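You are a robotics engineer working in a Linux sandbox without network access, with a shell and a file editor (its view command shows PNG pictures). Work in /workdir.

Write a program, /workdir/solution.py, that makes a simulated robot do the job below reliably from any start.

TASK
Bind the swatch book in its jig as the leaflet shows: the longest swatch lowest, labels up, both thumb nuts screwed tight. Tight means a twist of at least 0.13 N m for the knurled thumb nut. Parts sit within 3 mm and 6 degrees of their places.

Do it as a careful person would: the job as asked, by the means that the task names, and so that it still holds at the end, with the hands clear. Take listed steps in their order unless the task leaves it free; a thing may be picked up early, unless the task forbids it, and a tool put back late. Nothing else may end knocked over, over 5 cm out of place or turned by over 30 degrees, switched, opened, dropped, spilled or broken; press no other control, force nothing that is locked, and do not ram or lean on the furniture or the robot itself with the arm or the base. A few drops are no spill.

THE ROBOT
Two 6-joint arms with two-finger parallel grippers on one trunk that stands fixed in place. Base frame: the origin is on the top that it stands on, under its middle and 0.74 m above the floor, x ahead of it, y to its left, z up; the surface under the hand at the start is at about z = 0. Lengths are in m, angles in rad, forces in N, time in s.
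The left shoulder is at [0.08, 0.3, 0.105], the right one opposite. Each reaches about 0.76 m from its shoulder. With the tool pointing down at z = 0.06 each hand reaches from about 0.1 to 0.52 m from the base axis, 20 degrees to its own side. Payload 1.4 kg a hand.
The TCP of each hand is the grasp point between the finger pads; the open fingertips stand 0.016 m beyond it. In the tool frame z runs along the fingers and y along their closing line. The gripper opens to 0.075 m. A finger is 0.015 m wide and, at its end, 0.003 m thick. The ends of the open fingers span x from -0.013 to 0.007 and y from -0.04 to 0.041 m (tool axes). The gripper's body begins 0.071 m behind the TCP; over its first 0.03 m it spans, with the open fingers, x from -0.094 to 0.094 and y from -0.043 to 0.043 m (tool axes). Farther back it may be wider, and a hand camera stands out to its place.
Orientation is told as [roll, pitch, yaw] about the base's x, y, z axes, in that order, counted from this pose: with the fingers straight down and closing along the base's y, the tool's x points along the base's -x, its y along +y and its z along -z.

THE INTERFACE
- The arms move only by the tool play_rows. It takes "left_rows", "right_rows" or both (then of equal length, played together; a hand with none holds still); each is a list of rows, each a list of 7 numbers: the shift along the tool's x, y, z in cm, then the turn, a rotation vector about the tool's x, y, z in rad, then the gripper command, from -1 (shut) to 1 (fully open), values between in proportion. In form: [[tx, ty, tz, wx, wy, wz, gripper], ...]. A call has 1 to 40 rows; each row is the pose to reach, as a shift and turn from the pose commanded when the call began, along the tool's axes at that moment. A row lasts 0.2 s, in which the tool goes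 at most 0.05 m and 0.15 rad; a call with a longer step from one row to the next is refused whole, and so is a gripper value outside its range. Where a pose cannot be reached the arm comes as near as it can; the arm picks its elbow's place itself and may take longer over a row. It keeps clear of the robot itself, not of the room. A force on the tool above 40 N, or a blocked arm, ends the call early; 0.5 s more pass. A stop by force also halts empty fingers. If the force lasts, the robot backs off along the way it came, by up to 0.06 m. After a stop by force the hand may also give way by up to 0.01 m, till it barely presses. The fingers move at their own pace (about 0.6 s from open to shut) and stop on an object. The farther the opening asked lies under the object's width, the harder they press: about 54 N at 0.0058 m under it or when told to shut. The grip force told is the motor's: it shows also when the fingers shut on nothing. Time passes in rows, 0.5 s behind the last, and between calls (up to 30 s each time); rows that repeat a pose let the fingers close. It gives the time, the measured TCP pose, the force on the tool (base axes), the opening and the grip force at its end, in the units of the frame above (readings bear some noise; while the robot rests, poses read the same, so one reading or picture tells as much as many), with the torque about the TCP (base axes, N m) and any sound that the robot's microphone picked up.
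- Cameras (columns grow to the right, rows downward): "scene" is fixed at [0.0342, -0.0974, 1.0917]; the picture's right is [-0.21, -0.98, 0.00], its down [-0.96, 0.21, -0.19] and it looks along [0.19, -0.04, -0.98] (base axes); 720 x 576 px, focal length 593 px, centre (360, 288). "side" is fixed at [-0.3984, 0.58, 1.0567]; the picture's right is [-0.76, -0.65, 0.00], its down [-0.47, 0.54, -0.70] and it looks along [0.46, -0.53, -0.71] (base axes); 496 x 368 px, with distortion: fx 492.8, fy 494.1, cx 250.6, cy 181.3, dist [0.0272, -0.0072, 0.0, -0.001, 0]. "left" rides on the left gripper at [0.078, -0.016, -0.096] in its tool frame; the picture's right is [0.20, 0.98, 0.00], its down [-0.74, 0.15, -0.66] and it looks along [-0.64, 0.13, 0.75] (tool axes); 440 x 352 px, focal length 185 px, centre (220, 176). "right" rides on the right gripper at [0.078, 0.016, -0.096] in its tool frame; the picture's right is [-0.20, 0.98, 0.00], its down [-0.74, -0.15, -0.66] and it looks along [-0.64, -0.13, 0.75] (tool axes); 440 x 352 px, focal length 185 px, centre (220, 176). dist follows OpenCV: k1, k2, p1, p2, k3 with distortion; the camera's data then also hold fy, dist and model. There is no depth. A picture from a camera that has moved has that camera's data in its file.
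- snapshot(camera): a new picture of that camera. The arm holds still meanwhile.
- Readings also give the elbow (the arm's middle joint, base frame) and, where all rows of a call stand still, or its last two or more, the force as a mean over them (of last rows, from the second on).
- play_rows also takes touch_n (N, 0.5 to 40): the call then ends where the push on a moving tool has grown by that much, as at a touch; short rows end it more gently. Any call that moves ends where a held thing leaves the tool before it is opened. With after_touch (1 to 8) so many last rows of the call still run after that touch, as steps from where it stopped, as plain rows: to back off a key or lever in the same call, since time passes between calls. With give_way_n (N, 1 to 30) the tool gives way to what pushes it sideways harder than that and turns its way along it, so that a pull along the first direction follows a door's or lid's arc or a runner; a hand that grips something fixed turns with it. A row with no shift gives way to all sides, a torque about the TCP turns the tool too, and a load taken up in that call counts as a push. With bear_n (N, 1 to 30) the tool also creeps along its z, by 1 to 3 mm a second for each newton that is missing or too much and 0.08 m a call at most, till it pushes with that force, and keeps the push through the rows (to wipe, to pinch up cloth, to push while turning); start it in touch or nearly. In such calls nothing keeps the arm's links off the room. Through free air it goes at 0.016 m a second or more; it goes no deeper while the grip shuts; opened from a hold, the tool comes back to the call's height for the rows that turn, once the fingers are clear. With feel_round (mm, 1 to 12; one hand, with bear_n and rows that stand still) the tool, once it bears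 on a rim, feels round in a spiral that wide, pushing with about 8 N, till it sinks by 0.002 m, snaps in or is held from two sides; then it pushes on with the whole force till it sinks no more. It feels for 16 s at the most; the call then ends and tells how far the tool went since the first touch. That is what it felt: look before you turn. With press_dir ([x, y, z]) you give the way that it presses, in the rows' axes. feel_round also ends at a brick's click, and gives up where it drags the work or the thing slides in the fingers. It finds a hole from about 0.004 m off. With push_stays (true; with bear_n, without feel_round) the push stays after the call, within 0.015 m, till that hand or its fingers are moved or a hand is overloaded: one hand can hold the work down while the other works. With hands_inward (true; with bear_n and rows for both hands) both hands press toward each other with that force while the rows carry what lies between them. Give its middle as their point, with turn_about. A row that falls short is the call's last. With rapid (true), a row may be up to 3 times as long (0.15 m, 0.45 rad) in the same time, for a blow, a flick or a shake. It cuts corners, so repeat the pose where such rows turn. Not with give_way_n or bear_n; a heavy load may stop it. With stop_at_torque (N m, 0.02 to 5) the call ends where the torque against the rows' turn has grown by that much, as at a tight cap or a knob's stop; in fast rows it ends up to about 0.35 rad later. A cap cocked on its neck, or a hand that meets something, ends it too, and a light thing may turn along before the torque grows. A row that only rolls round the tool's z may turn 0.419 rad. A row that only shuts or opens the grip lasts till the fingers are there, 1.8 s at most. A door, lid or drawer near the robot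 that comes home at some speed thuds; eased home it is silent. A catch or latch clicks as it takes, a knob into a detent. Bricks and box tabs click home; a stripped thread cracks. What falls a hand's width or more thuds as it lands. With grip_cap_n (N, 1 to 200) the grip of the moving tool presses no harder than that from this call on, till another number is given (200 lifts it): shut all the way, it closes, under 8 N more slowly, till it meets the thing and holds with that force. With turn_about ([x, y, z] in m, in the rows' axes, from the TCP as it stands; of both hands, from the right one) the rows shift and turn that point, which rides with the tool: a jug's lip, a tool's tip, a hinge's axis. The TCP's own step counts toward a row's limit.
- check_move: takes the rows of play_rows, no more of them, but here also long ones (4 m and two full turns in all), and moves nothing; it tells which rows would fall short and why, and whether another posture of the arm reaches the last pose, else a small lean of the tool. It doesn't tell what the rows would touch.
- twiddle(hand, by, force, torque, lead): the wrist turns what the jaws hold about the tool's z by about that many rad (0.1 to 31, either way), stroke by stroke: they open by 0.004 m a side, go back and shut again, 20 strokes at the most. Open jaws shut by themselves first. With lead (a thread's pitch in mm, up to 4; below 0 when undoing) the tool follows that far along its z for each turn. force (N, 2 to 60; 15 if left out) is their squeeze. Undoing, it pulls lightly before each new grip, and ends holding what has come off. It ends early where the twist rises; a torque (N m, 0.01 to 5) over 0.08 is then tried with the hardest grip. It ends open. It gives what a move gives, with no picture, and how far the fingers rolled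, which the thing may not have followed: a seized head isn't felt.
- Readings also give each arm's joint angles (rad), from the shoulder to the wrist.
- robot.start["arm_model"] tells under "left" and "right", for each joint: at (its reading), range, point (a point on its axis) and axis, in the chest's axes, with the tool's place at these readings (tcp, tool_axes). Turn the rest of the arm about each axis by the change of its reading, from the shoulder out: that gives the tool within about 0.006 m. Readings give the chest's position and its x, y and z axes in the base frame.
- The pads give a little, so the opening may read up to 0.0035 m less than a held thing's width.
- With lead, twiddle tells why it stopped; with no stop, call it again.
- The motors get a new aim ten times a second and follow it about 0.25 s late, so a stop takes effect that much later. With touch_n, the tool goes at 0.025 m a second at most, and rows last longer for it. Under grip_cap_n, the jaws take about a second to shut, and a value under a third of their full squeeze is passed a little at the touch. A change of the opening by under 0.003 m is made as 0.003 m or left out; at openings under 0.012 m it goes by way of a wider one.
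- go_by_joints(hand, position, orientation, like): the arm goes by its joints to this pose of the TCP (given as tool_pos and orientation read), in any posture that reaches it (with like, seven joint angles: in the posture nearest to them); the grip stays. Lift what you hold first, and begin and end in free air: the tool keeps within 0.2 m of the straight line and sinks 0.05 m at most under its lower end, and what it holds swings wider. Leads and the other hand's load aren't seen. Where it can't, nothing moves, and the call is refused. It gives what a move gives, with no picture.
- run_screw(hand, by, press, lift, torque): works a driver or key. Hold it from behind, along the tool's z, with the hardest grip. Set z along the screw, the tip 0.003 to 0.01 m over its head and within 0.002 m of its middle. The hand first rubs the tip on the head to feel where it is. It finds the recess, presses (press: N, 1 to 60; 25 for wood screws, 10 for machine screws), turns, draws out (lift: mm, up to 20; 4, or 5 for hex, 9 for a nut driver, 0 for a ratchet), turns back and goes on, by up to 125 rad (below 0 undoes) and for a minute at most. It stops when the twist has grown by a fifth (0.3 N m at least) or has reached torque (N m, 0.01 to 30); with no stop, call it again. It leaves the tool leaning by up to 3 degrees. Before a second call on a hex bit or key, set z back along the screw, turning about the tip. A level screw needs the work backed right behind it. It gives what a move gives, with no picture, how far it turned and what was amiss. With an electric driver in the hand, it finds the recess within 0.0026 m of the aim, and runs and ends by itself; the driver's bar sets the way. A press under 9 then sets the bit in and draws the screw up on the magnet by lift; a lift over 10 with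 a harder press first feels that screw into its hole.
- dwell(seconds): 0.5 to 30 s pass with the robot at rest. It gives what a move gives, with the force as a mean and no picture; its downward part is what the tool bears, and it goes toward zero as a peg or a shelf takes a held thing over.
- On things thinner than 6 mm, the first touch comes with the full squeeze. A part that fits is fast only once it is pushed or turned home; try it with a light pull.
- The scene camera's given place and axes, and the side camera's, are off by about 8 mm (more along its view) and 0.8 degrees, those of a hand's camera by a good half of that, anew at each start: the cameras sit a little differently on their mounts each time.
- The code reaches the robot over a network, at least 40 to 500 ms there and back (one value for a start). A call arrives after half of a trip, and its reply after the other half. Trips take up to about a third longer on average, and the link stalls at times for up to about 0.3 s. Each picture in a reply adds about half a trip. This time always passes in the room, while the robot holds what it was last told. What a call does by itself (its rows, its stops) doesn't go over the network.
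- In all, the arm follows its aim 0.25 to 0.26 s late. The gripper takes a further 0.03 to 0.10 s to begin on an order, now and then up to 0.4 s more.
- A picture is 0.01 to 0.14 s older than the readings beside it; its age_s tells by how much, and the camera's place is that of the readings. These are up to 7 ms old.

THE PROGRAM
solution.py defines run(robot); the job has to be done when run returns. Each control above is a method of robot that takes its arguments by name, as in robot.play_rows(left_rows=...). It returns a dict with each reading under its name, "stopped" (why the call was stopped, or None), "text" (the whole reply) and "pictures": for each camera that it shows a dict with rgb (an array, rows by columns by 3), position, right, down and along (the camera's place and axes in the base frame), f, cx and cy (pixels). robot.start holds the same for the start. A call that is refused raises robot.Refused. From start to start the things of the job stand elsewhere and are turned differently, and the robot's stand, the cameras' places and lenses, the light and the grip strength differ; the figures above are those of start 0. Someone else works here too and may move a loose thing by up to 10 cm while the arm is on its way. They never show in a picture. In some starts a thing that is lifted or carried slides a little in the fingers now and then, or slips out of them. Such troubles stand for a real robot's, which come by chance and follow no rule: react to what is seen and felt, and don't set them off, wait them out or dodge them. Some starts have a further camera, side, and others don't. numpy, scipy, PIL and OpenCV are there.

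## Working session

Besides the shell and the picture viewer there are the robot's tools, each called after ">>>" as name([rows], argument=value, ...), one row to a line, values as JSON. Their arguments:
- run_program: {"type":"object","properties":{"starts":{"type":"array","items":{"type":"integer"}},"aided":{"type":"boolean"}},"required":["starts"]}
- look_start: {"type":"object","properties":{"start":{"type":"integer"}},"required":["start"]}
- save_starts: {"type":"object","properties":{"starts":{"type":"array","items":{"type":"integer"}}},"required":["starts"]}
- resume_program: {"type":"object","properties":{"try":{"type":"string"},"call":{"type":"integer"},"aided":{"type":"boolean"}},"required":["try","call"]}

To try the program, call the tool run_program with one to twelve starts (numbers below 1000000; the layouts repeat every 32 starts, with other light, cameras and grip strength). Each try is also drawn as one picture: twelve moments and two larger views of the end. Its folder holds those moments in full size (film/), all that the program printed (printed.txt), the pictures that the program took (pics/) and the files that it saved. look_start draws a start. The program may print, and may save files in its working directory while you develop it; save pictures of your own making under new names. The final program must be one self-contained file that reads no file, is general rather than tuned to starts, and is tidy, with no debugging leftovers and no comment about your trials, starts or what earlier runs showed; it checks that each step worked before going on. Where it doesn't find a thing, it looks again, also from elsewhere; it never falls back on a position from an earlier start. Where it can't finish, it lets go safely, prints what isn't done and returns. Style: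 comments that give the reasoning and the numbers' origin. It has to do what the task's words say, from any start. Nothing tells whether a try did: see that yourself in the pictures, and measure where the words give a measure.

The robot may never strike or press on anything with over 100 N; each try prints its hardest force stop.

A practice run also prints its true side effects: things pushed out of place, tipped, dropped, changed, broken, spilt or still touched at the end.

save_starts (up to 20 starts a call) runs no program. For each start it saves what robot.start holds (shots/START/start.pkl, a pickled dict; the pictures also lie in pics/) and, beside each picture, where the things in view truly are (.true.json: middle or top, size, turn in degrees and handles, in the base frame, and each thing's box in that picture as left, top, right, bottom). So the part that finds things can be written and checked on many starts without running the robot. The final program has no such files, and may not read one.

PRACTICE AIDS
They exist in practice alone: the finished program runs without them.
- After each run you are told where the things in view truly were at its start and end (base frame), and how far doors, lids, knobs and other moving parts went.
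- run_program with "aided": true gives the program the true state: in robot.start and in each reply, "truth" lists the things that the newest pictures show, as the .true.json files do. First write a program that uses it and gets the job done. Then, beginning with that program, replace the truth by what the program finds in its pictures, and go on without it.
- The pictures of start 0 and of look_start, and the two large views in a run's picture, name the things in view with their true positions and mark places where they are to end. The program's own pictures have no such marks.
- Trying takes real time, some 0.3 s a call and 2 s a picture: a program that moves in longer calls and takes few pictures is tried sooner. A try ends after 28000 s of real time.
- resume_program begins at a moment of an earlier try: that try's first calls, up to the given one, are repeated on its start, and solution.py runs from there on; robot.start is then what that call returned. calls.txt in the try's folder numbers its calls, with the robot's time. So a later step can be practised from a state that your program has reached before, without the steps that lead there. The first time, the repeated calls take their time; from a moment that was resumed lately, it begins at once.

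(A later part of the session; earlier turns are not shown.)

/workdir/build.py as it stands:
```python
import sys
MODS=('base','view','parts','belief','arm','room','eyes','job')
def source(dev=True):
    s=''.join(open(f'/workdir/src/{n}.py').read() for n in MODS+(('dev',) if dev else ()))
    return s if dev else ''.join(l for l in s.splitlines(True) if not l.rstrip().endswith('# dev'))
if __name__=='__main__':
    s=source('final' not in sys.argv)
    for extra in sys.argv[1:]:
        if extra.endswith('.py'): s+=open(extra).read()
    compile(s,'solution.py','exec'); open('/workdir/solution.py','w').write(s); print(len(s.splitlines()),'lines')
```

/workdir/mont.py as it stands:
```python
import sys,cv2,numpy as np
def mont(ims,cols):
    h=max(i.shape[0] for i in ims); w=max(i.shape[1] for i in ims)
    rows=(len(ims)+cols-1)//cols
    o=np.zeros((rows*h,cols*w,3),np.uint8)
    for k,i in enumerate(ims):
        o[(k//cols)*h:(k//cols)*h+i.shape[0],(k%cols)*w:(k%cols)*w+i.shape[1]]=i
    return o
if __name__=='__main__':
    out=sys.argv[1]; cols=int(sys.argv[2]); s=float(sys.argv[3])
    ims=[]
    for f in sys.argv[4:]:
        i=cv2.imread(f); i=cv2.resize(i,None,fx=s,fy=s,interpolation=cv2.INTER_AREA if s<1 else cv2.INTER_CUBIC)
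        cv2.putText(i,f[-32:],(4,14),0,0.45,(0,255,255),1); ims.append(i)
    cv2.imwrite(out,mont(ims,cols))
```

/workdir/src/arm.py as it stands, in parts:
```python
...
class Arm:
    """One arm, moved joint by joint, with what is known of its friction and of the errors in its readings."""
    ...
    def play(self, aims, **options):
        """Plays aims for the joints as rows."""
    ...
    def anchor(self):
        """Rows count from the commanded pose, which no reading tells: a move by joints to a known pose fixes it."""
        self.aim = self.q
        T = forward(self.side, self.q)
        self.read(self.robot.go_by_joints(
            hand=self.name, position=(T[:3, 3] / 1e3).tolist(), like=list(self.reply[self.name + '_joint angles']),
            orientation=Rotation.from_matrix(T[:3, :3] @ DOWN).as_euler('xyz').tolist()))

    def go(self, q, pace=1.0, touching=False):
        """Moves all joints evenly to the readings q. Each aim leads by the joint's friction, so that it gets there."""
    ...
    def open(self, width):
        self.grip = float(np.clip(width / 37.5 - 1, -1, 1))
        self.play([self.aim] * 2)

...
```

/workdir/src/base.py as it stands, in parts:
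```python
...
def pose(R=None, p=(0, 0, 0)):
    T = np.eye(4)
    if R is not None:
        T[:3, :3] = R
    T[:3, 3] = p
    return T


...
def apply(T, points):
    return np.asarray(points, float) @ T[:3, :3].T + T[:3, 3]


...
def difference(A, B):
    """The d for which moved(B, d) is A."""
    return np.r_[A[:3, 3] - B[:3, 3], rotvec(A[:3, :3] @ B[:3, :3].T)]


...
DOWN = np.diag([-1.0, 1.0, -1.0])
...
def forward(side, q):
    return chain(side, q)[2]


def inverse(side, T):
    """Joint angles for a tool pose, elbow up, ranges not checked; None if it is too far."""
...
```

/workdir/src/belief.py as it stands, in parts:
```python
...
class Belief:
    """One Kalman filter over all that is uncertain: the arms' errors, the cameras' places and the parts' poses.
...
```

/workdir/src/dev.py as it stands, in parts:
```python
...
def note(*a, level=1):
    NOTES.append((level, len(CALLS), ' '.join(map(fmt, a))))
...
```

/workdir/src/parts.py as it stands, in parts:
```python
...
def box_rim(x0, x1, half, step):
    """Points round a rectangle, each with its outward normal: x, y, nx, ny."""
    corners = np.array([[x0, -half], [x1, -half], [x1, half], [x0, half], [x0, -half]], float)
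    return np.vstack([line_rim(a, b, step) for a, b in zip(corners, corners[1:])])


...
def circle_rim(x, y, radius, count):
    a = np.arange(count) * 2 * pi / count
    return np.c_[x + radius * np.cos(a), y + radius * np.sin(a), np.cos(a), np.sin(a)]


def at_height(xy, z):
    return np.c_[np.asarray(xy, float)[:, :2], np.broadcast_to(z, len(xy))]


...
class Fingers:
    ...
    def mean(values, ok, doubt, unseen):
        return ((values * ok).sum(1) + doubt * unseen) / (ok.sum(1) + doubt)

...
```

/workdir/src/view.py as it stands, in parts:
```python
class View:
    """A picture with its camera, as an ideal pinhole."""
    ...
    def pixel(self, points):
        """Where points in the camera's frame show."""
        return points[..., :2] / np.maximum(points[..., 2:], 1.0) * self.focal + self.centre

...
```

View /workdir/v/b.png

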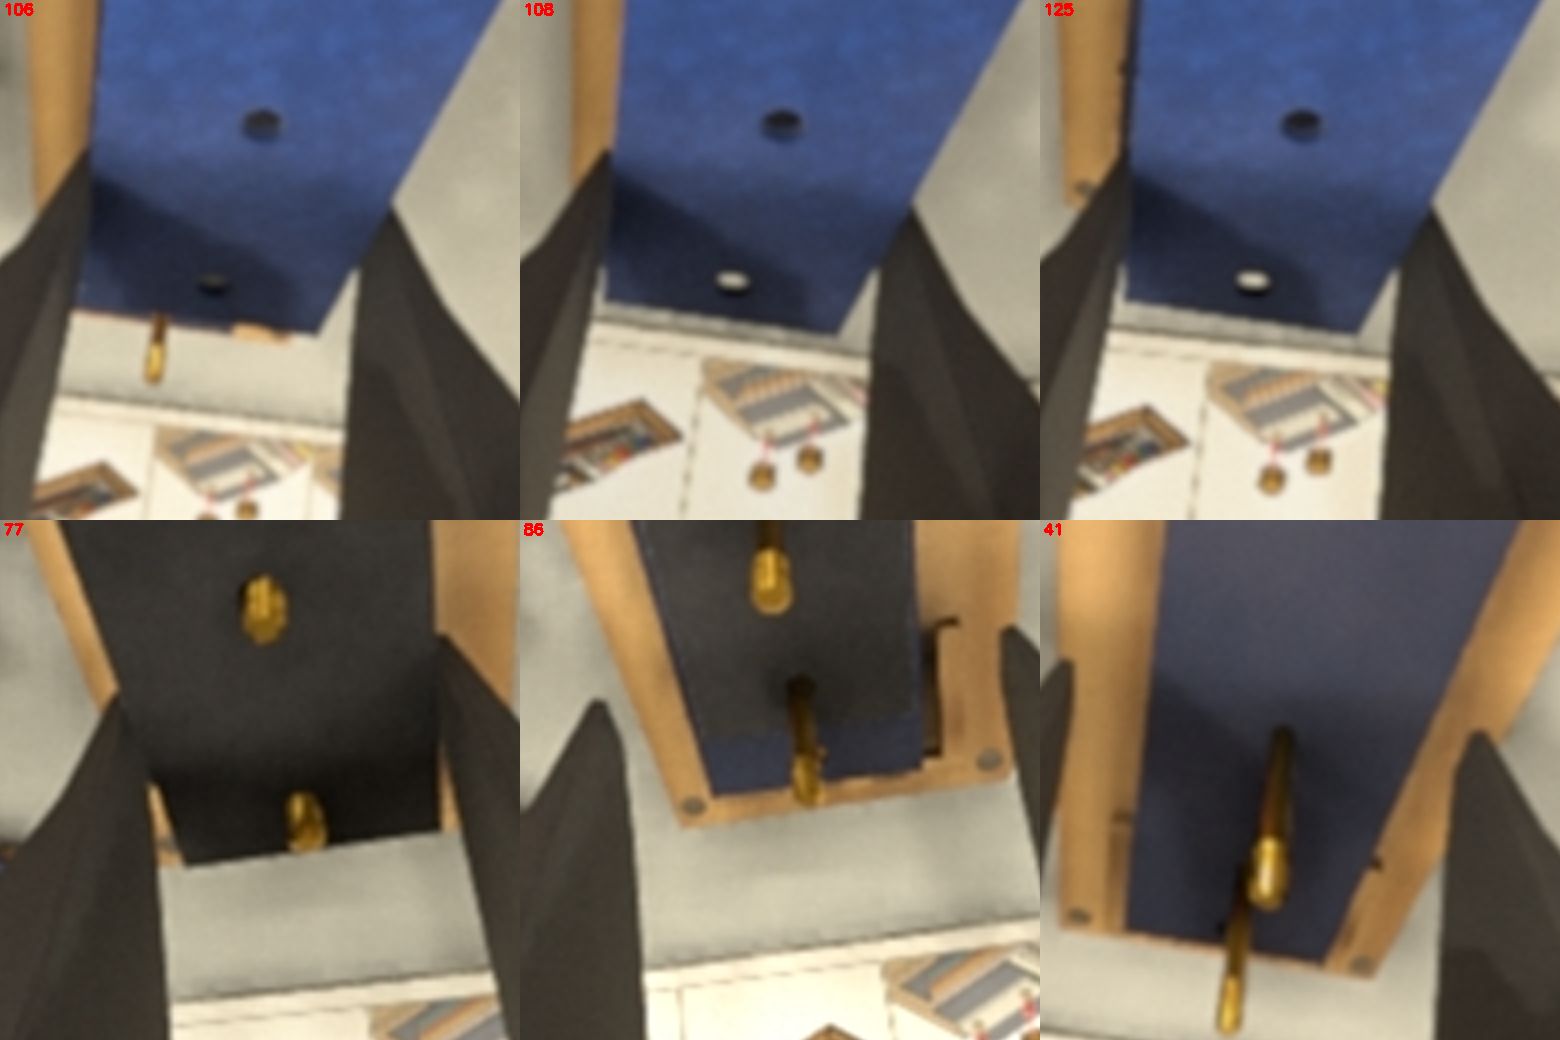

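```bash
cd /workdir; awk '$2>=61 && $2<=82 && ($1==2 || /trim/)' runs/012_start33/notes.txt | cut -c3-150; cat > t_pin.py <<'EOF'
import pickle,build
exec(build.source())
from mont import mont
L=pickle.load(open('runs/011_start32/log.pkl','rb'))['log']; out,J,M,A=pickle.load(open('old/back.pkl','rb')); ims=[]
for e,o in list(zip(L[2:],out))[:5]:
    v=View(e['pic'],[]); T=o['T']; z=8; c=v.pixel(apply(T,[90.9,0,14])).astype(int)
    im=cv2.resize(v.rgb[...,::-1].astype(np.uint8),None,fx=z,fy=z,interpolation=cv2.INTER_CUBIC)
    for h,r in ((10,3.0),(22,3.0)):
        for p in v.pixel(apply(T,at_height(circle_rim(90.9,0,r,16),h))): cv2.circle(im,(int((p[0]+.5)*z),int((p[1]+.5)*z)),1,(0,255,0),-1)
    for p in v.pixel(apply(T,at_height(box_rim(-102.05,102.05,31.1,3),15.8))): cv2.circle(im,(int((p[0]+.5)*z),int((p[1]+.5)*z)),1,(255,0,0),-1)
    if c[1]>20: ims.append(im[(c[1]-20)*z:(c[1]+20)*z,(c[0]-30)*z:(c[0]+30)*z])
cv2.imwrite('v/a.png',mont(ims,3))
EOF
python t_pin.py
```

```text
62    go [-119.5 195.2 -258.5 44.6 1.05 -128.3] miss [-0.73 -3.1 -3.5 8.3 7.1 0.88] lead [-9.7 25.1 -26.4 17.8 20.4 -16.2]
63   trim [-1.97 0.45 -1.97 0.52] h 6.6
64    go [0.00 0.00 0.00 -8.8 -12.8 0.00] miss [-0.10 -0.76 -0.16 4.9 6.2 1.93] lead [-1.72 -1.03 -4.7 -17.6 -20.9 -1.05]
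64   trim [-1.60 0.05 -1.60 0.11] h 6.5
65    go [0.00 0.00 0.00 -4.8 -6.0 0.00] miss [0.22 -0.93 1.09 3.1 4.7 0.22] lead [-1.72 -1.03 -4.7 -21.0 -25.2 -1.05]
65   trim [-1.16 0.10 -1.16 0.16] h 6.5
66    go [0.00 0.00 0.00 -3.1 -4.7 0.00] miss [2.4 0.31 -0.77 3.3 1.91 0.43] lead [-1.72 -1.03 -4.7 -23.2 -29.9 -1.05]
66   trim [-0.84 -0.28 -0.84 -0.23] h 6.4
67    go [0.00 0.00 0.00 -3.3 -1.93 0.00] miss [0.19 0.27 -0.41 3.4 1.93 0.19] lead [-1.72 -1.03 -4.7 -26.5 -31.3 -1.05]
67   trim [-0.83 -0.25 -0.83 -0.21] h 6.4
68    go [0.00 0.00 0.00 -3.4 -1.93 0.00] miss [-0.82 -0.14 -0.04 -3.8 -8.0 -0.81] lead [-1.72 -1.03 -4.7 -29.9 -33.2 -1.05]
68   trim [1.69 -0.58 1.68 -0.54] h 6.0
69    go [0.00 0.00 0.00 8.0 11.8 0.00] miss [1.10 -3.5 5.6 -8.9 -5.5 -0.96] lead [-1.72 -1.03 -4.7 11.9 15.4 -1.05]
69   trim [1.02 -0.52 1.02 -0.48] h 5.7
70    go [0.00 0.00 0.00 6.2 5.5 0.00] miss [-1.22 1.72 -2.2 -2.5 -1.50 -1.21] lead [-1.72 -1.03 -4.7 20.9 19.3 -1.05]
70   trim [0.57 0.01 0.57 0.07] h 5.8
71    go [0.00 0.00 0.00 2.5 1.50 0.00] miss [0.19 1.74 -2.8 3.6 -1.26 0.24] lead [-1.72 -1.03 -4.7 22.6 20.3 -1.05]
72   trim [-0.36 -0.29 -0.36 -0.22] h 6.4
73    go [0.00 0.00 0.00 -5.9 0.00 0.00] miss [0.52 -1.13 1.12 -5.7 -3.2 2.4] lead [-1.72 -1.03 -4.7 -27.3 -3.0 -1.05]
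73   trim [1.09 0.86 1.09 0.92] h 6.2
74    go [0.00 0.00 0.00 10.0 0.00 0.00] miss [-0.82 0.62 -2.1 -2.1 0.13 -0.72] lead [-1.72 -1.03 -4.7 20.1 -3.0 -1.05]
74   trim [0.57 0.45 0.57 0.51] h 6.5
75    go [0.00 0.00 0.00 3.0 0.00 0.00] miss [-0.14 0.64 -0.63 0.40 -1.03 -0.08] lead [-1.72 -1.03 -4.7 21.6 -3.0 -1.05]
75   trim [0.04 -0.06 0.04 -0.00] h 6.8
76    go [0.00 36.3 0.00 0.00 0.00 0.00] miss [2.1 2.3 0.57 -2.3 -0.59 0.29] lead [-1.72 27.3 -4.7 -1.00 -3.0 -1.05]
78    go [-2.1 -20.0 57.9 -61.6 7.0 -1.01] miss [-2.2 5.3 0.84 -7.4 -0.48 -1.42] lead [-9.2 -29.3 14.6 -23.3 21.6 -16.9]
79    go [-1.30 -5.1 24.4 -21.8 4.1 -0.41] miss [-0.70 4.3 -4.2 -0.18 -2.4 3.4] lead [-9.2 -29.3 14.6 -23.3 21.6 -1.05]
80    go [0.76 0.46 26.2 -26.5 2.4 -1.02] miss [0.92 0.90 1.60 -9.4 1.11 -2.4] lead [-1.72 -1.03 14.6 -23.3 21.6 -16.9]
81    go [0.81 6.0 19.3 -17.0 -1.12 0.10] miss [1.16 3.2 -0.29 -8.5 -8.4 0.00] lead [-1.72 27.3 14.6 -23.3 -27.6 -1.05]
82    go [0.87 5.6 20.2 -17.5 4.8 0.15] miss [0.70 -4.3 -20.3 17.0 0.88 1.35] lead [-1.72 27.3 14.6 -23.3 21.6 -1.05]
```

View /workdir/v/a.png

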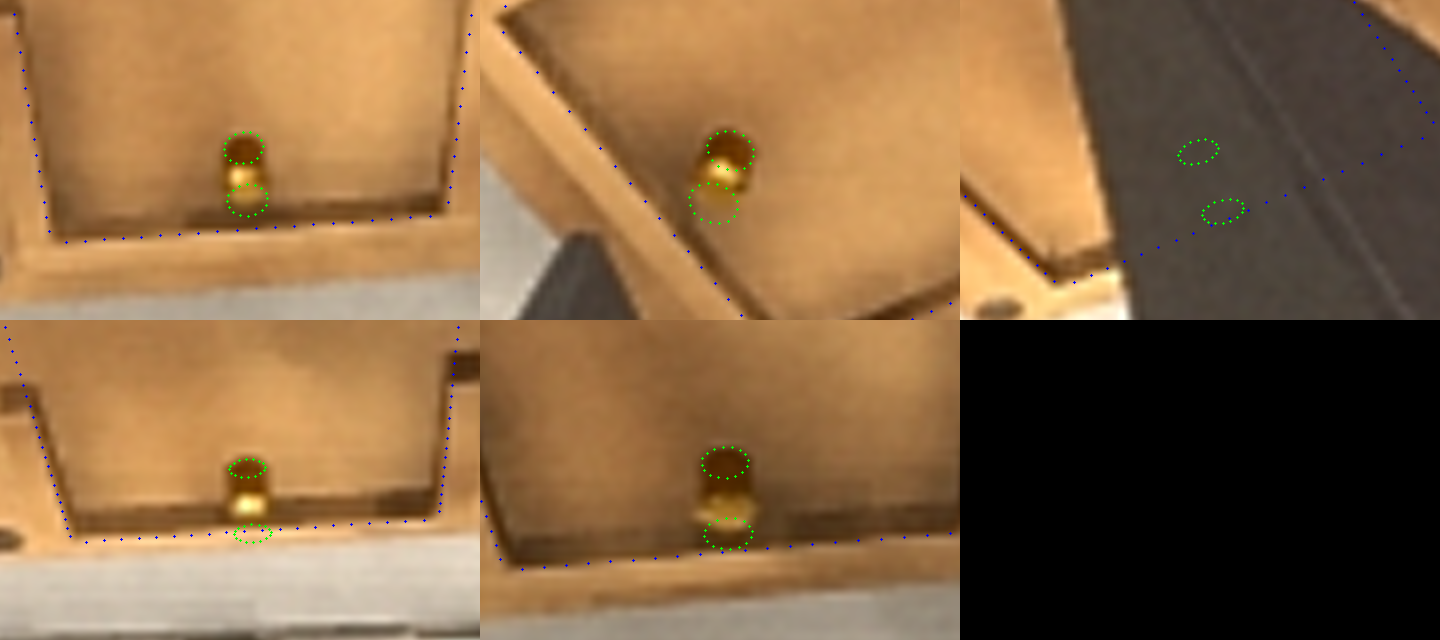

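```bash
cd /workdir; cat > t_j.py <<'EOF'
import pickle,build,sys
exec(build.source())
np.set_printoptions(precision=1,suppress=True,linewidth=200)
L=pickle.load(open('runs/012_start33/log.pkl','rb')); n='right'; q0=None
for i,(name,kw,r) in enumerate(L['calls'],1):
    if 62<=i<=76 and name=='play_rows':
        j=np.array(r[n+'_joint angles']); j=np.array([j[0],j[1],j[3]-pi/2,j[4],pi/2-j[5],j[6]])
        T=pose(Rotation.from_euler('xyz',r[n+'_orientation']).as_matrix()@DOWN,1e3*np.array(r[n+'_tool_pos'])); q=inverse(-1,T)
        if q0 is None: q0=j
        print(i,r['t'],'j',(j-q0)*1e3,'qp',(q-q0)*1e3,'T-f(j)',difference(T,forward(-1,j))*[1,1,1,1e3,1e3,1e3])
D=[]
for s in (33,36,59):
  for name,kw,r in pickle.load(open(f'runs/012_start{s}/log.pkl','rb'))['calls']:
    if name=='play_rows':
        n='right' if 'right_rows' in kw else 'left'
        j=np.array(r[n+'_joint angles']); j=np.array([j[0],j[1],j[3]-pi/2,j[4],pi/2-j[5],j[6]])
        T=pose(Rotation.from_euler('xyz',r[n+'_orientation']).as_matrix()@DOWN,1e3*np.array(r[n+'_tool_pos']))
        if abs(j[0])<1.5: D.append(difference(T,forward(1 if n=='left' else -1,j))*[1,1,1,1e3,1e3,1e3])
print(np.round(np.mean(D,0),2).tolist(),np.round(np.std(D,0),2).tolist())
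EOF
python t_j.py
```

```text
62 138.2 j [0. 0. 0. 0. 0. 0.] qp [-0.   0.2 -0.9 -0.1  1.   0.1] T-f(j) [ 0.1  0.3  0.2  1.3 -0.1 -0.1]
64 139.9 j [ 0. -2.  0. -6. -6.  2.] qp [-0.1 -0.6 -1.1 -4.1 -5.7  2. ] T-f(j) [-0.2 -0.1 -0.2 -1.2  2.  -0.1]
65 141.1 j [ 0. -2.  0. -6. -8.  2.] qp [ 0.1 -1.5 -0.  -5.8 -7.   2.2] T-f(j) [-0.2  0.1 -0.1  0.4  1.2 -0.1]
66 142.3 j [ 2. -2.  0. -6. -8.  2.] qp [ 2.5 -1.2 -0.8 -5.5 -9.8  2.6] T-f(j) [ 0.1 -0.  -0.1 -1.7 -0.7 -0.1]
67 143.5 j [  2.  -2.   0.  -6. -10.   2.] qp [ 2.7 -0.9 -1.2 -5.4 -9.8  2.8] T-f(j) [-0.1  0.3 -0.1 -0.1  0.5 -0.1]
68 144.7 j [  2.  -2.   0. -14. -20.   2.] qp [  1.9  -1.1  -1.2 -12.6 -19.8   2. ] T-f(j) [-0.  -0.  -0.  -0.5  1.1 -0.1]
69 146.1 j [  4.  -2.   0. -11. -13.   2.] qp [  3.   -4.5   4.4 -13.4 -13.5   1.1] T-f(j) [-0.1 -0.7 -0.2 -0.  -0.7 -0.1]
70 147.3 j [  2.  -2.   0.  -9. -10.   2.] qp [ 1.8 -2.8  2.1 -9.7 -9.5 -0.1] T-f(j) [-0.3 -0.3 -0.2 -0.   0.8  1.9]
71 148.4 j [  2.  -2.   0.  -4. -10.   2.] qp [ 1.9 -1.1 -0.6 -3.7 -9.3  0.1] T-f(j) [-0.   0.  -0.2  0.2  1.   1.9]
73 150.0 j [  2.  -2.   0. -14. -12.   2.] qp [  2.5  -2.2   0.5 -15.3 -12.5   2.5] T-f(j) [ 0.1  0.2 -0.1  0.3 -1.1 -0. ]
74 151.2 j [  2.  -2.   0.  -9. -13.   2.] qp [  1.7  -1.6  -1.6  -7.4 -12.3   1.8] T-f(j) [ 0.  -0.   0.3  0.3  0.7 -0.1]
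75 152.3 j [  0.  -2.   0.  -6. -12.   0.] qp [  1.5  -0.9  -2.2  -4.  -13.4   1.7] T-f(j) [-0.2  0.3  0.1 -1.6 -0.2 -0.2]
76 153.9 j [  4.  36.   0.  -7. -13.   2.] qp [  3.6  37.7  -1.7  -6.3 -14.    2. ] T-f(j) [ 0.3 -0.1 -0.2 -1.2 -0.  -0.3]
[0.0, -201.32, 0.01, -20.43, 0.06, 210.46] [0.26, 296.44, 0.28, 75.79, 1.04, 799.25]
```

```bash
cd /workdir; cat > x_fric.py <<'EOF'

def real_run(robot):
    B = Belief(); a = Arm(robot, B, 'right'); a.anchor()
    q0 = inverse(-1, pose(DOWN, (330, -120, 90))); a.go(q0); a.go(q0 - .03); a.go(q0)
    def j():
        r = a.reply['right_joint angles']; return np.array([r[0], r[1], r[3] - pi / 2, r[4], pi / 2 - r[5], r[6]])
    E = np.eye(6)
    for k in (3, 4, 5, 0, 1, 2):
        for name, prof in (('step', [1]), ('cos3', [.25, .75, 1]), ('slow', [.3, .45, .6, .7, .8, .88, .95, 1])):
            out = []
            for rep in range(5):
                base = j() + a.band.mean(0); end = q0[k] + a.band[1, k] + rep * .0013; back = q0[k] + a.band[0, k] - .03
                base[k] = 0
                a.play([base + E[k] * back] * 3 + [base + E[k] * (back + (end - back) * s) for s in prof] + [base + E[k] * end])
                out.append((end - j()[k]) * 1e3)
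            note('joint', k, name, 'lag', np.array(out))
        if k in (3, 4, 5):
            for sg in (1, -1):
                out = []
                for L in range(20, 60, 4):
                    j0 = j(); base = j0 + a.band.mean(0); a.play([base + E[k] * sg * L * 1e-3, base]); out.append((j() - j0)[k] * 1e3)
                note('joint', k, 'pulse 20..56', sg, np.round(out).astype(int))
        a.go(q0)
EOF
python build.py x_fric.py; python - <<'EOF'
import pickle,sys
sys.path.insert(0,'/workdir')
import build
exec(build.source())
X=[];Y=[]
for name,kw,r in pickle.load(open('/workdir/runs/012_start36/log.pkl','rb'))['calls']:
    if name=='play_rows' and 'left_rows' in kw:
        X.append(np.array(r['left_joint angles'])[[0,1,3,4,5,6]]); Y.append(inverse(1,pose(Rotation.from_euler('xyz',r['left_orientation']).as_matrix()@DOWN,1e3*np.array(r['left_tool_pos']))))
X,Y=np.array(X),np.array(Y)
for k in range(6): print(np.polyfit(X[:,k],Y[:,k],1).round(4))
EOF
```

```text
1617 lines
[-1.0002e+00  1.0000e-04]
[1.0002e+00 2.0000e-04]
[ 0.9985 -1.5683]
[1.e+00 1.e-04]
[ 0.9997 -1.5703]
[-0.9999 -0.    ]
```

>>> run_program(starts=[33,36,59], aided=true)

```text
start 33: the program ran to its end; ended at 269 s after 160 calls; force stops 0; side effects: none; picture: runs/013_start33/film.png
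truly, at the start (base frame, m): back board middle [0.347, 0.168, 0.025], turned -5.0 degrees; black swatch card middle [0.266, -0.323, 0.014], turned -93.0 degrees; blue swatch card middle [0.19, 0.181, 0.014], turned -99.0 degrees; green swatch card middle [0.217, 0.349, 0.014], turned -99.0 degrees; red swatch card middle [0.276, -0.154, 0.014], turned -93.0 degrees; orange swatch card middle [0.204, 0.265, 0.014], turned -99.0 degrees; yellow swatch card middle [0.261, -0.408, 0.014], turned -93.0 degrees; pink swatch card middle [0.177, 0.097, 0.014], turned -99.0 degrees; white swatch card middle [0.138, -0.096, 0.002], turned 19.0 degrees; header card middle [0.435, -0.173, 0.014], turned -107.0 degrees; binding strip middle [0.413, -0.25, 0.014], turned -107.0 degrees; knurled thumb nut middle [0.412, -0.427, 0.007], turned -2.0 degrees; knurled thumb nut middle [0.453, -0.414, 0.007], turned -97.0 degrees; ribbed rest middle [0.425, -0.207, 0.006], turned -107.0 degrees; ribbed rest middle [0.269, -0.279, 0.006], turned -93.0 degrees; ribbed rest middle [0.197, 0.22, 0.006], turned -99.0 degrees
truly, at the end (base frame, m): back board middle [0.347, 0.168, 0.025], turned -5.0 degrees; black swatch card middle [0.266, -0.323, 0.014], turned -93.0 degrees; blue swatch card middle [0.19, 0.181, 0.014], turned -99.0 degrees; green swatch card middle [0.217, 0.349, 0.014], turned -99.0 degrees; red swatch card middle [0.276, -0.154, 0.014], turned -93.0 degrees; orange swatch card middle [0.204, 0.265, 0.014], turned -99.0 degrees; yellow swatch card middle [0.261, -0.408, 0.014], turned -93.0 degrees; pink swatch card middle [0.177, 0.097, 0.014], turned -99.0 degrees; white swatch card middle [0.138, -0.096, 0.002], turned 19.0 degrees; header card middle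 [0.435, -0.173, 0.014], turned -107.0 degrees; binding strip middle [0.413, -0.25, 0.014], turned -107.0 degrees; knurled thumb nut middle [0.412, -0.427, 0.007], turned -2.0 degrees; knurled thumb nut middle [0.453, -0.414, 0.007], turned -97.0 degrees; ribbed rest middle [0.425, -0.207, 0.006], turned -107.0 degrees; ribbed rest middle [0.269, -0.279, 0.006], turned -93.0 degrees; ribbed rest middle [0.197, 0.22, 0.006], turned -99.0 degrees
calls 160 troubles 0 []

start 36: the program ran to its end; ended at 313 s after 160 calls; force stops 0; side effects: none; picture: runs/013_start36/film.png
truly, at the start (base frame, m): back board middle [0.378, 0.235, 0.025], turned -5.0 degrees; black swatch card middle [0.234, -0.305, 0.014], turned -81.0 degrees; blue swatch card middle [0.24, 0.189, 0.014], turned -80.0 degrees; green swatch card middle [0.21, 0.356, 0.014], turned -80.0 degrees; red swatch card middle [0.208, -0.137, 0.014], turned -81.0 degrees; orange swatch card middle [0.225, 0.272, 0.014], turned -80.0 degrees; yellow swatch card middle [0.248, -0.389, 0.014], turned -81.0 degrees; pink swatch card middle [0.256, 0.105, 0.014], turned -80.0 degrees; white swatch card middle [0.421, -0.102, 0.017], turned 63.0 degrees; header card middle [0.393, -0.121, 0.014], turned -92.0 degrees; binding strip middle [0.391, -0.201, 0.014], turned -92.0 degrees; knurled thumb nut middle [0.366, -0.396, 0.007], turned 13.0 degrees; knurled thumb nut middle [0.371, -0.262, 0.007], turned 93.0 degrees; ribbed rest middle [0.392, -0.156, 0.006], turned -92.0 degrees; ribbed rest middle [0.233, 0.228, 0.006], turned -80.0 degrees; ribbed rest middle [0.227, -0.26, 0.006], turned -81.0 degrees
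truly, at the end (base frame, m): back board middle [0.378, 0.235, 0.025], turned -5.0 degrees; black swatch card middle [0.234, -0.305, 0.014], turned -81.0 degrees; blue swatch card middle [0.24, 0.189, 0.014], turned -80.0 degrees; green swatch card middle [0.21, 0.356, 0.014], turned -80.0 degrees; red swatch card middle [0.208, -0.137, 0.014], turned -81.0 degrees; orange swatch card middle [0.225, 0.272, 0.014], turned -80.0 degrees; yellow swatch card middle [0.248, -0.389, 0.014], turned -81.0 degrees; pink swatch card middle [0.256, 0.105, 0.014], turned -80.0 degrees; white swatch card middle [0.421, -0.102, 0.017], turned 63.0 degrees; header card middle [0.393, -0.121, 0.014], turned -92.0 degrees; binding strip middle [0.391, -0.201, 0.014], turned -92.0 degrees; knurled thumb nut middle [0.366, -0.396, 0.007], turned 13.0 degrees; knurled thumb nut middle [0.371, -0.262, 0.007], turned 93.0 degrees; ribbed rest middle [0.392, -0.156, 0.006], turned -92.0 degrees; ribbed rest middle [0.227, -0.26, 0.006], turned -81.0 degrees; ribbed rest middle [0.233, 0.228, 0.006], turned -80.0 degrees
calls 160 troubles 0 []

start 59: the program ran to its end; ended at 285 s after 160 calls; force stops 0; side effects: none; picture: runs/013_start59/film.png
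truly, at the start (base frame, m): back board middle [0.398, 0.42, 0.025], turned -3.0 degrees; black swatch card middle [0.177, -0.102, 0.014], turned -81.0 degrees; blue swatch card middle [0.265, 0.388, 0.014], turned -89.0 degrees; green swatch card middle [0.261, 0.558, 0.014], turned -89.0 degrees; red swatch card middle [0.15, 0.066, 0.014], turned -81.0 degrees; orange swatch card middle [0.263, 0.473, 0.014], turned -89.0 degrees; yellow swatch card middle [0.191, -0.185, 0.014], turned -81.0 degrees; pink swatch card middle [0.267, 0.303, 0.014], turned -89.0 degrees; white swatch card middle [0.325, -0.09, 0.009], turned -169.0 degrees; header card middle [0.323, 0.054, 0.014], turned -92.0 degrees; binding strip middle [0.321, -0.026, 0.014], turned -92.0 degrees; knurled thumb nut middle [0.391, -0.225, 0.007], turned 162.0 degrees; knurled thumb nut middle [0.5, -0.083, 0.007], turned -156.0 degrees; binding leaflet middle [0.573, 0.23, 0.133], turned -84.0 degrees; ribbed rest middle [0.264, 0.428, 0.006], turned -89.0 degrees; folded blue t-shirt middle [0.605, -0.26, 0.031], turned 3.0 degrees
truly, at the end (base frame, m): back board middle [0.398, 0.42, 0.025], turned -3.0 degrees; black swatch card middle [0.177, -0.102, 0.014], turned -81.0 degrees; blue swatch card middle [0.265, 0.388, 0.014], turned -89.0 degrees; green swatch card middle [0.261, 0.558, 0.014], turned -89.0 degrees; red swatch card middle [0.15, 0.066, 0.014], turned -81.0 degrees; orange swatch card middle [0.263, 0.473, 0.014], turned -89.0 degrees; yellow swatch card middle [0.191, -0.185, 0.014], turned -81.0 degrees; pink swatch card middle [0.267, 0.303, 0.014], turned -89.0 degrees; white swatch card middle [0.325, -0.09, 0.009], turned -169.0 degrees; header card middle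 [0.323, 0.054, 0.014], turned -92.0 degrees; binding strip middle [0.321, -0.026, 0.014], turned -92.0 degrees; knurled thumb nut middle [0.391, -0.225, 0.007], turned 162.0 degrees; knurled thumb nut middle [0.5, -0.083, 0.007], turned -156.0 degrees; ribbed rest middle [0.322, 0.019, 0.006], turned -92.0 degrees; binding leaflet middle [0.573, 0.23, 0.133], turned -84.0 degrees; ribbed rest middle [0.17, -0.057, 0.006], turned -81.0 degrees
calls 160 troubles 0 []
```

```bash
cd /workdir; for s in 33 36 59; do grep -v "^2" runs/013_start$s/notes.txt | cut -d' ' -f4- ; echo; done
```

```text
3 step lag [24.6 20.9 18.2 16.5 15.8]
3 cos3 lag [19.6 20.9 11.2 17.5 22.8]
3 slow lag [20.6 23.9 22.2 14.5 15.8]
3 pulse 20..56 1 [-3 0 0 1 2 2 0 3 11 9]
3 pulse 20..56 -1 [0 -2 -2 -3 -4 -12 -12 -7 -9 -10]
4 step lag [24.5 24.8 24.1 23.4 26.7]
4 cos3 lag [23.5 25.8 26.1 25.4 22.7]
4 slow lag [21.5 24.8 20.1 25.4 22.7]
4 pulse 20..56 1 [-2 0 0 0 2 0 3 4 5 7]
4 pulse 20..56 -1 [2 0 0 0 0 -2 -4 -5 -7 -9]
5 step lag [22.1 20.4 19.7 21.0 19.3]
5 cos3 lag [21.1 18.4 21.7 19.0 22.3]
5 slow lag [22.1 20.4 17.7 19.0 19.3]
5 pulse 20..56 1 [2 0 0 2 3 6 8 9 10 14]
5 pulse 20..56 -1 [0 0 -1 -4 -3 -6 -8 -9 -10 -14]
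0 step lag [3.1 5.4 5.7 7.0 2.3]
0 cos3 lag [6.1 7.4 5.7 8.0 2.3]
0 slow lag [3.1 9.4 5.7 5.0 6.3]
1 step lag [13.8 17.1 23.4 21.7 23.0]
1 cos3 lag [25.8 26.1 23.4 26.7 21.0]
1 slow lag [25.8 22.1 28.4 26.7 26.0]
2 step lag [12.3 16.6 10.9 9.2 10.5]
2 cos3 lag [15.3 8.6 7.9 16.2 12.5]
2 slow lag [12.3 2.6 9.9 9.2 12.5]

3 step lag [21.2 29.5 26.8 21.1 15.4]
3 cos3 lag [12.2 20.5 18.8 23.1 17.4]
3 slow lag [16.2 24.5 16.8 20.1 14.4]
3 pulse 20..56 1 [-1 0 0 1 4 9 12 9 8 14]
3 pulse 20..56 -1 [0 -3 0 -2 -3 -4 -2 -5 -7 -7]
4 step lag [21.4 20.7 17.0 18.3 17.6]
4 cos3 lag [19.4 22.7 20.0 21.3 19.6]
4 slow lag [15.4 20.7 18.0 18.3 20.6]
4 pulse 20..56 1 [0 0 0 1 4 3 6 8 9 11]
4 pulse 20..56 -1 [0 0 1 -1 -2 -5 -6 -8 -9 -9]
5 step lag [16.3 13.6 14.9 16.2 17.5]
5 cos3 lag [12.3 15.6 20.9 18.2 16.5]
5 slow lag [14.3 20.6 20.9 20.2 21.5]
5 pulse 20..56 1 [0 0 0 2 5 4 5 7 7 10]
5 pulse 20..56 -1 [0 0 -3 -5 -7 -7 -9 -9 -14 -16]
0 step lag [-0.40 0.90 4.2 6.5 4.8]
0 cos3 lag [4.6 5.9 5.2 6.5 4.8]
0 slow lag [9.6 7.9 5.2 6.5 7.8]
1 step lag [16.9 18.2 18.5 22.8 15.1]
1 cos3 lag [20.9 17.2 18.5 19.8 19.1]
1 slow lag [18.9 20.2 19.5 20.8 12.1]
2 step lag [20.3 22.6 23.9 24.2 30.5]
2 cos3 lag [20.3 12.6 8.9 6.2 7.5]
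2 slow lag [11.3 17.6 6.9 8.2 5.5]

3 step lag [27.9 16.2 24.5 25.8 27.1]
3 cos3 lag [27.9 32.2 26.5 29.8 27.1]
3 slow lag [25.9 30.2 21.5 27.8 20.1]
3 pulse 20..56 1 [-2 -2 0 0 0 0 2 2 5 7]
3 pulse 20..56 -1 [0 0 0 0 0 -4 -1 -4 -5 -4]
4 step lag [16.1 17.4 20.7 18.0 21.3]
4 cos3 lag [18.1 20.4 16.7 15.0 17.3]
4 slow lag [19.1 20.4 20.7 22.0 21.3]
4 pulse 20..56 1 [-2 0 0 2 2 3 4 5 7 7]
4 pulse 20..56 -1 [0 0 -2 -3 -4 -7 -7 -8 -11 -12]
5 step lag [14.0 12.3 14.6 12.9 14.2]
5 cos3 lag [11.0 13.3 11.6 17.9 14.2]
5 slow lag [12.0 13.3 11.6 15.9 14.2]
5 pulse 20..56 1 [5 2 4 7 8 11 14 14 12 19]
5 pulse 20..56 -1 [0 0 0 -3 -4 -7 -10 -9 -11 -10]
0 step lag [2.9 3.2 0.55 -0.15 1.15]
0 cos3 lag [2.9 4.2 4.5 3.8 5.1]
0 slow lag [4.9 6.2 5.5 3.8 5.1]
1 step lag [28.3 25.6 21.9 14.2 15.5]
1 cos3 lag [24.3 20.6 24.9 18.2 22.5]
1 slow lag [26.3 23.6 23.9 25.2 31.5]
2 step lag [16.4 13.7 8.0 9.3 15.6]
2 cos3 lag [14.4 13.7 12.0 4.3 8.6]
2 slow lag [7.4 15.7 13.0 16.3 10.6]
```

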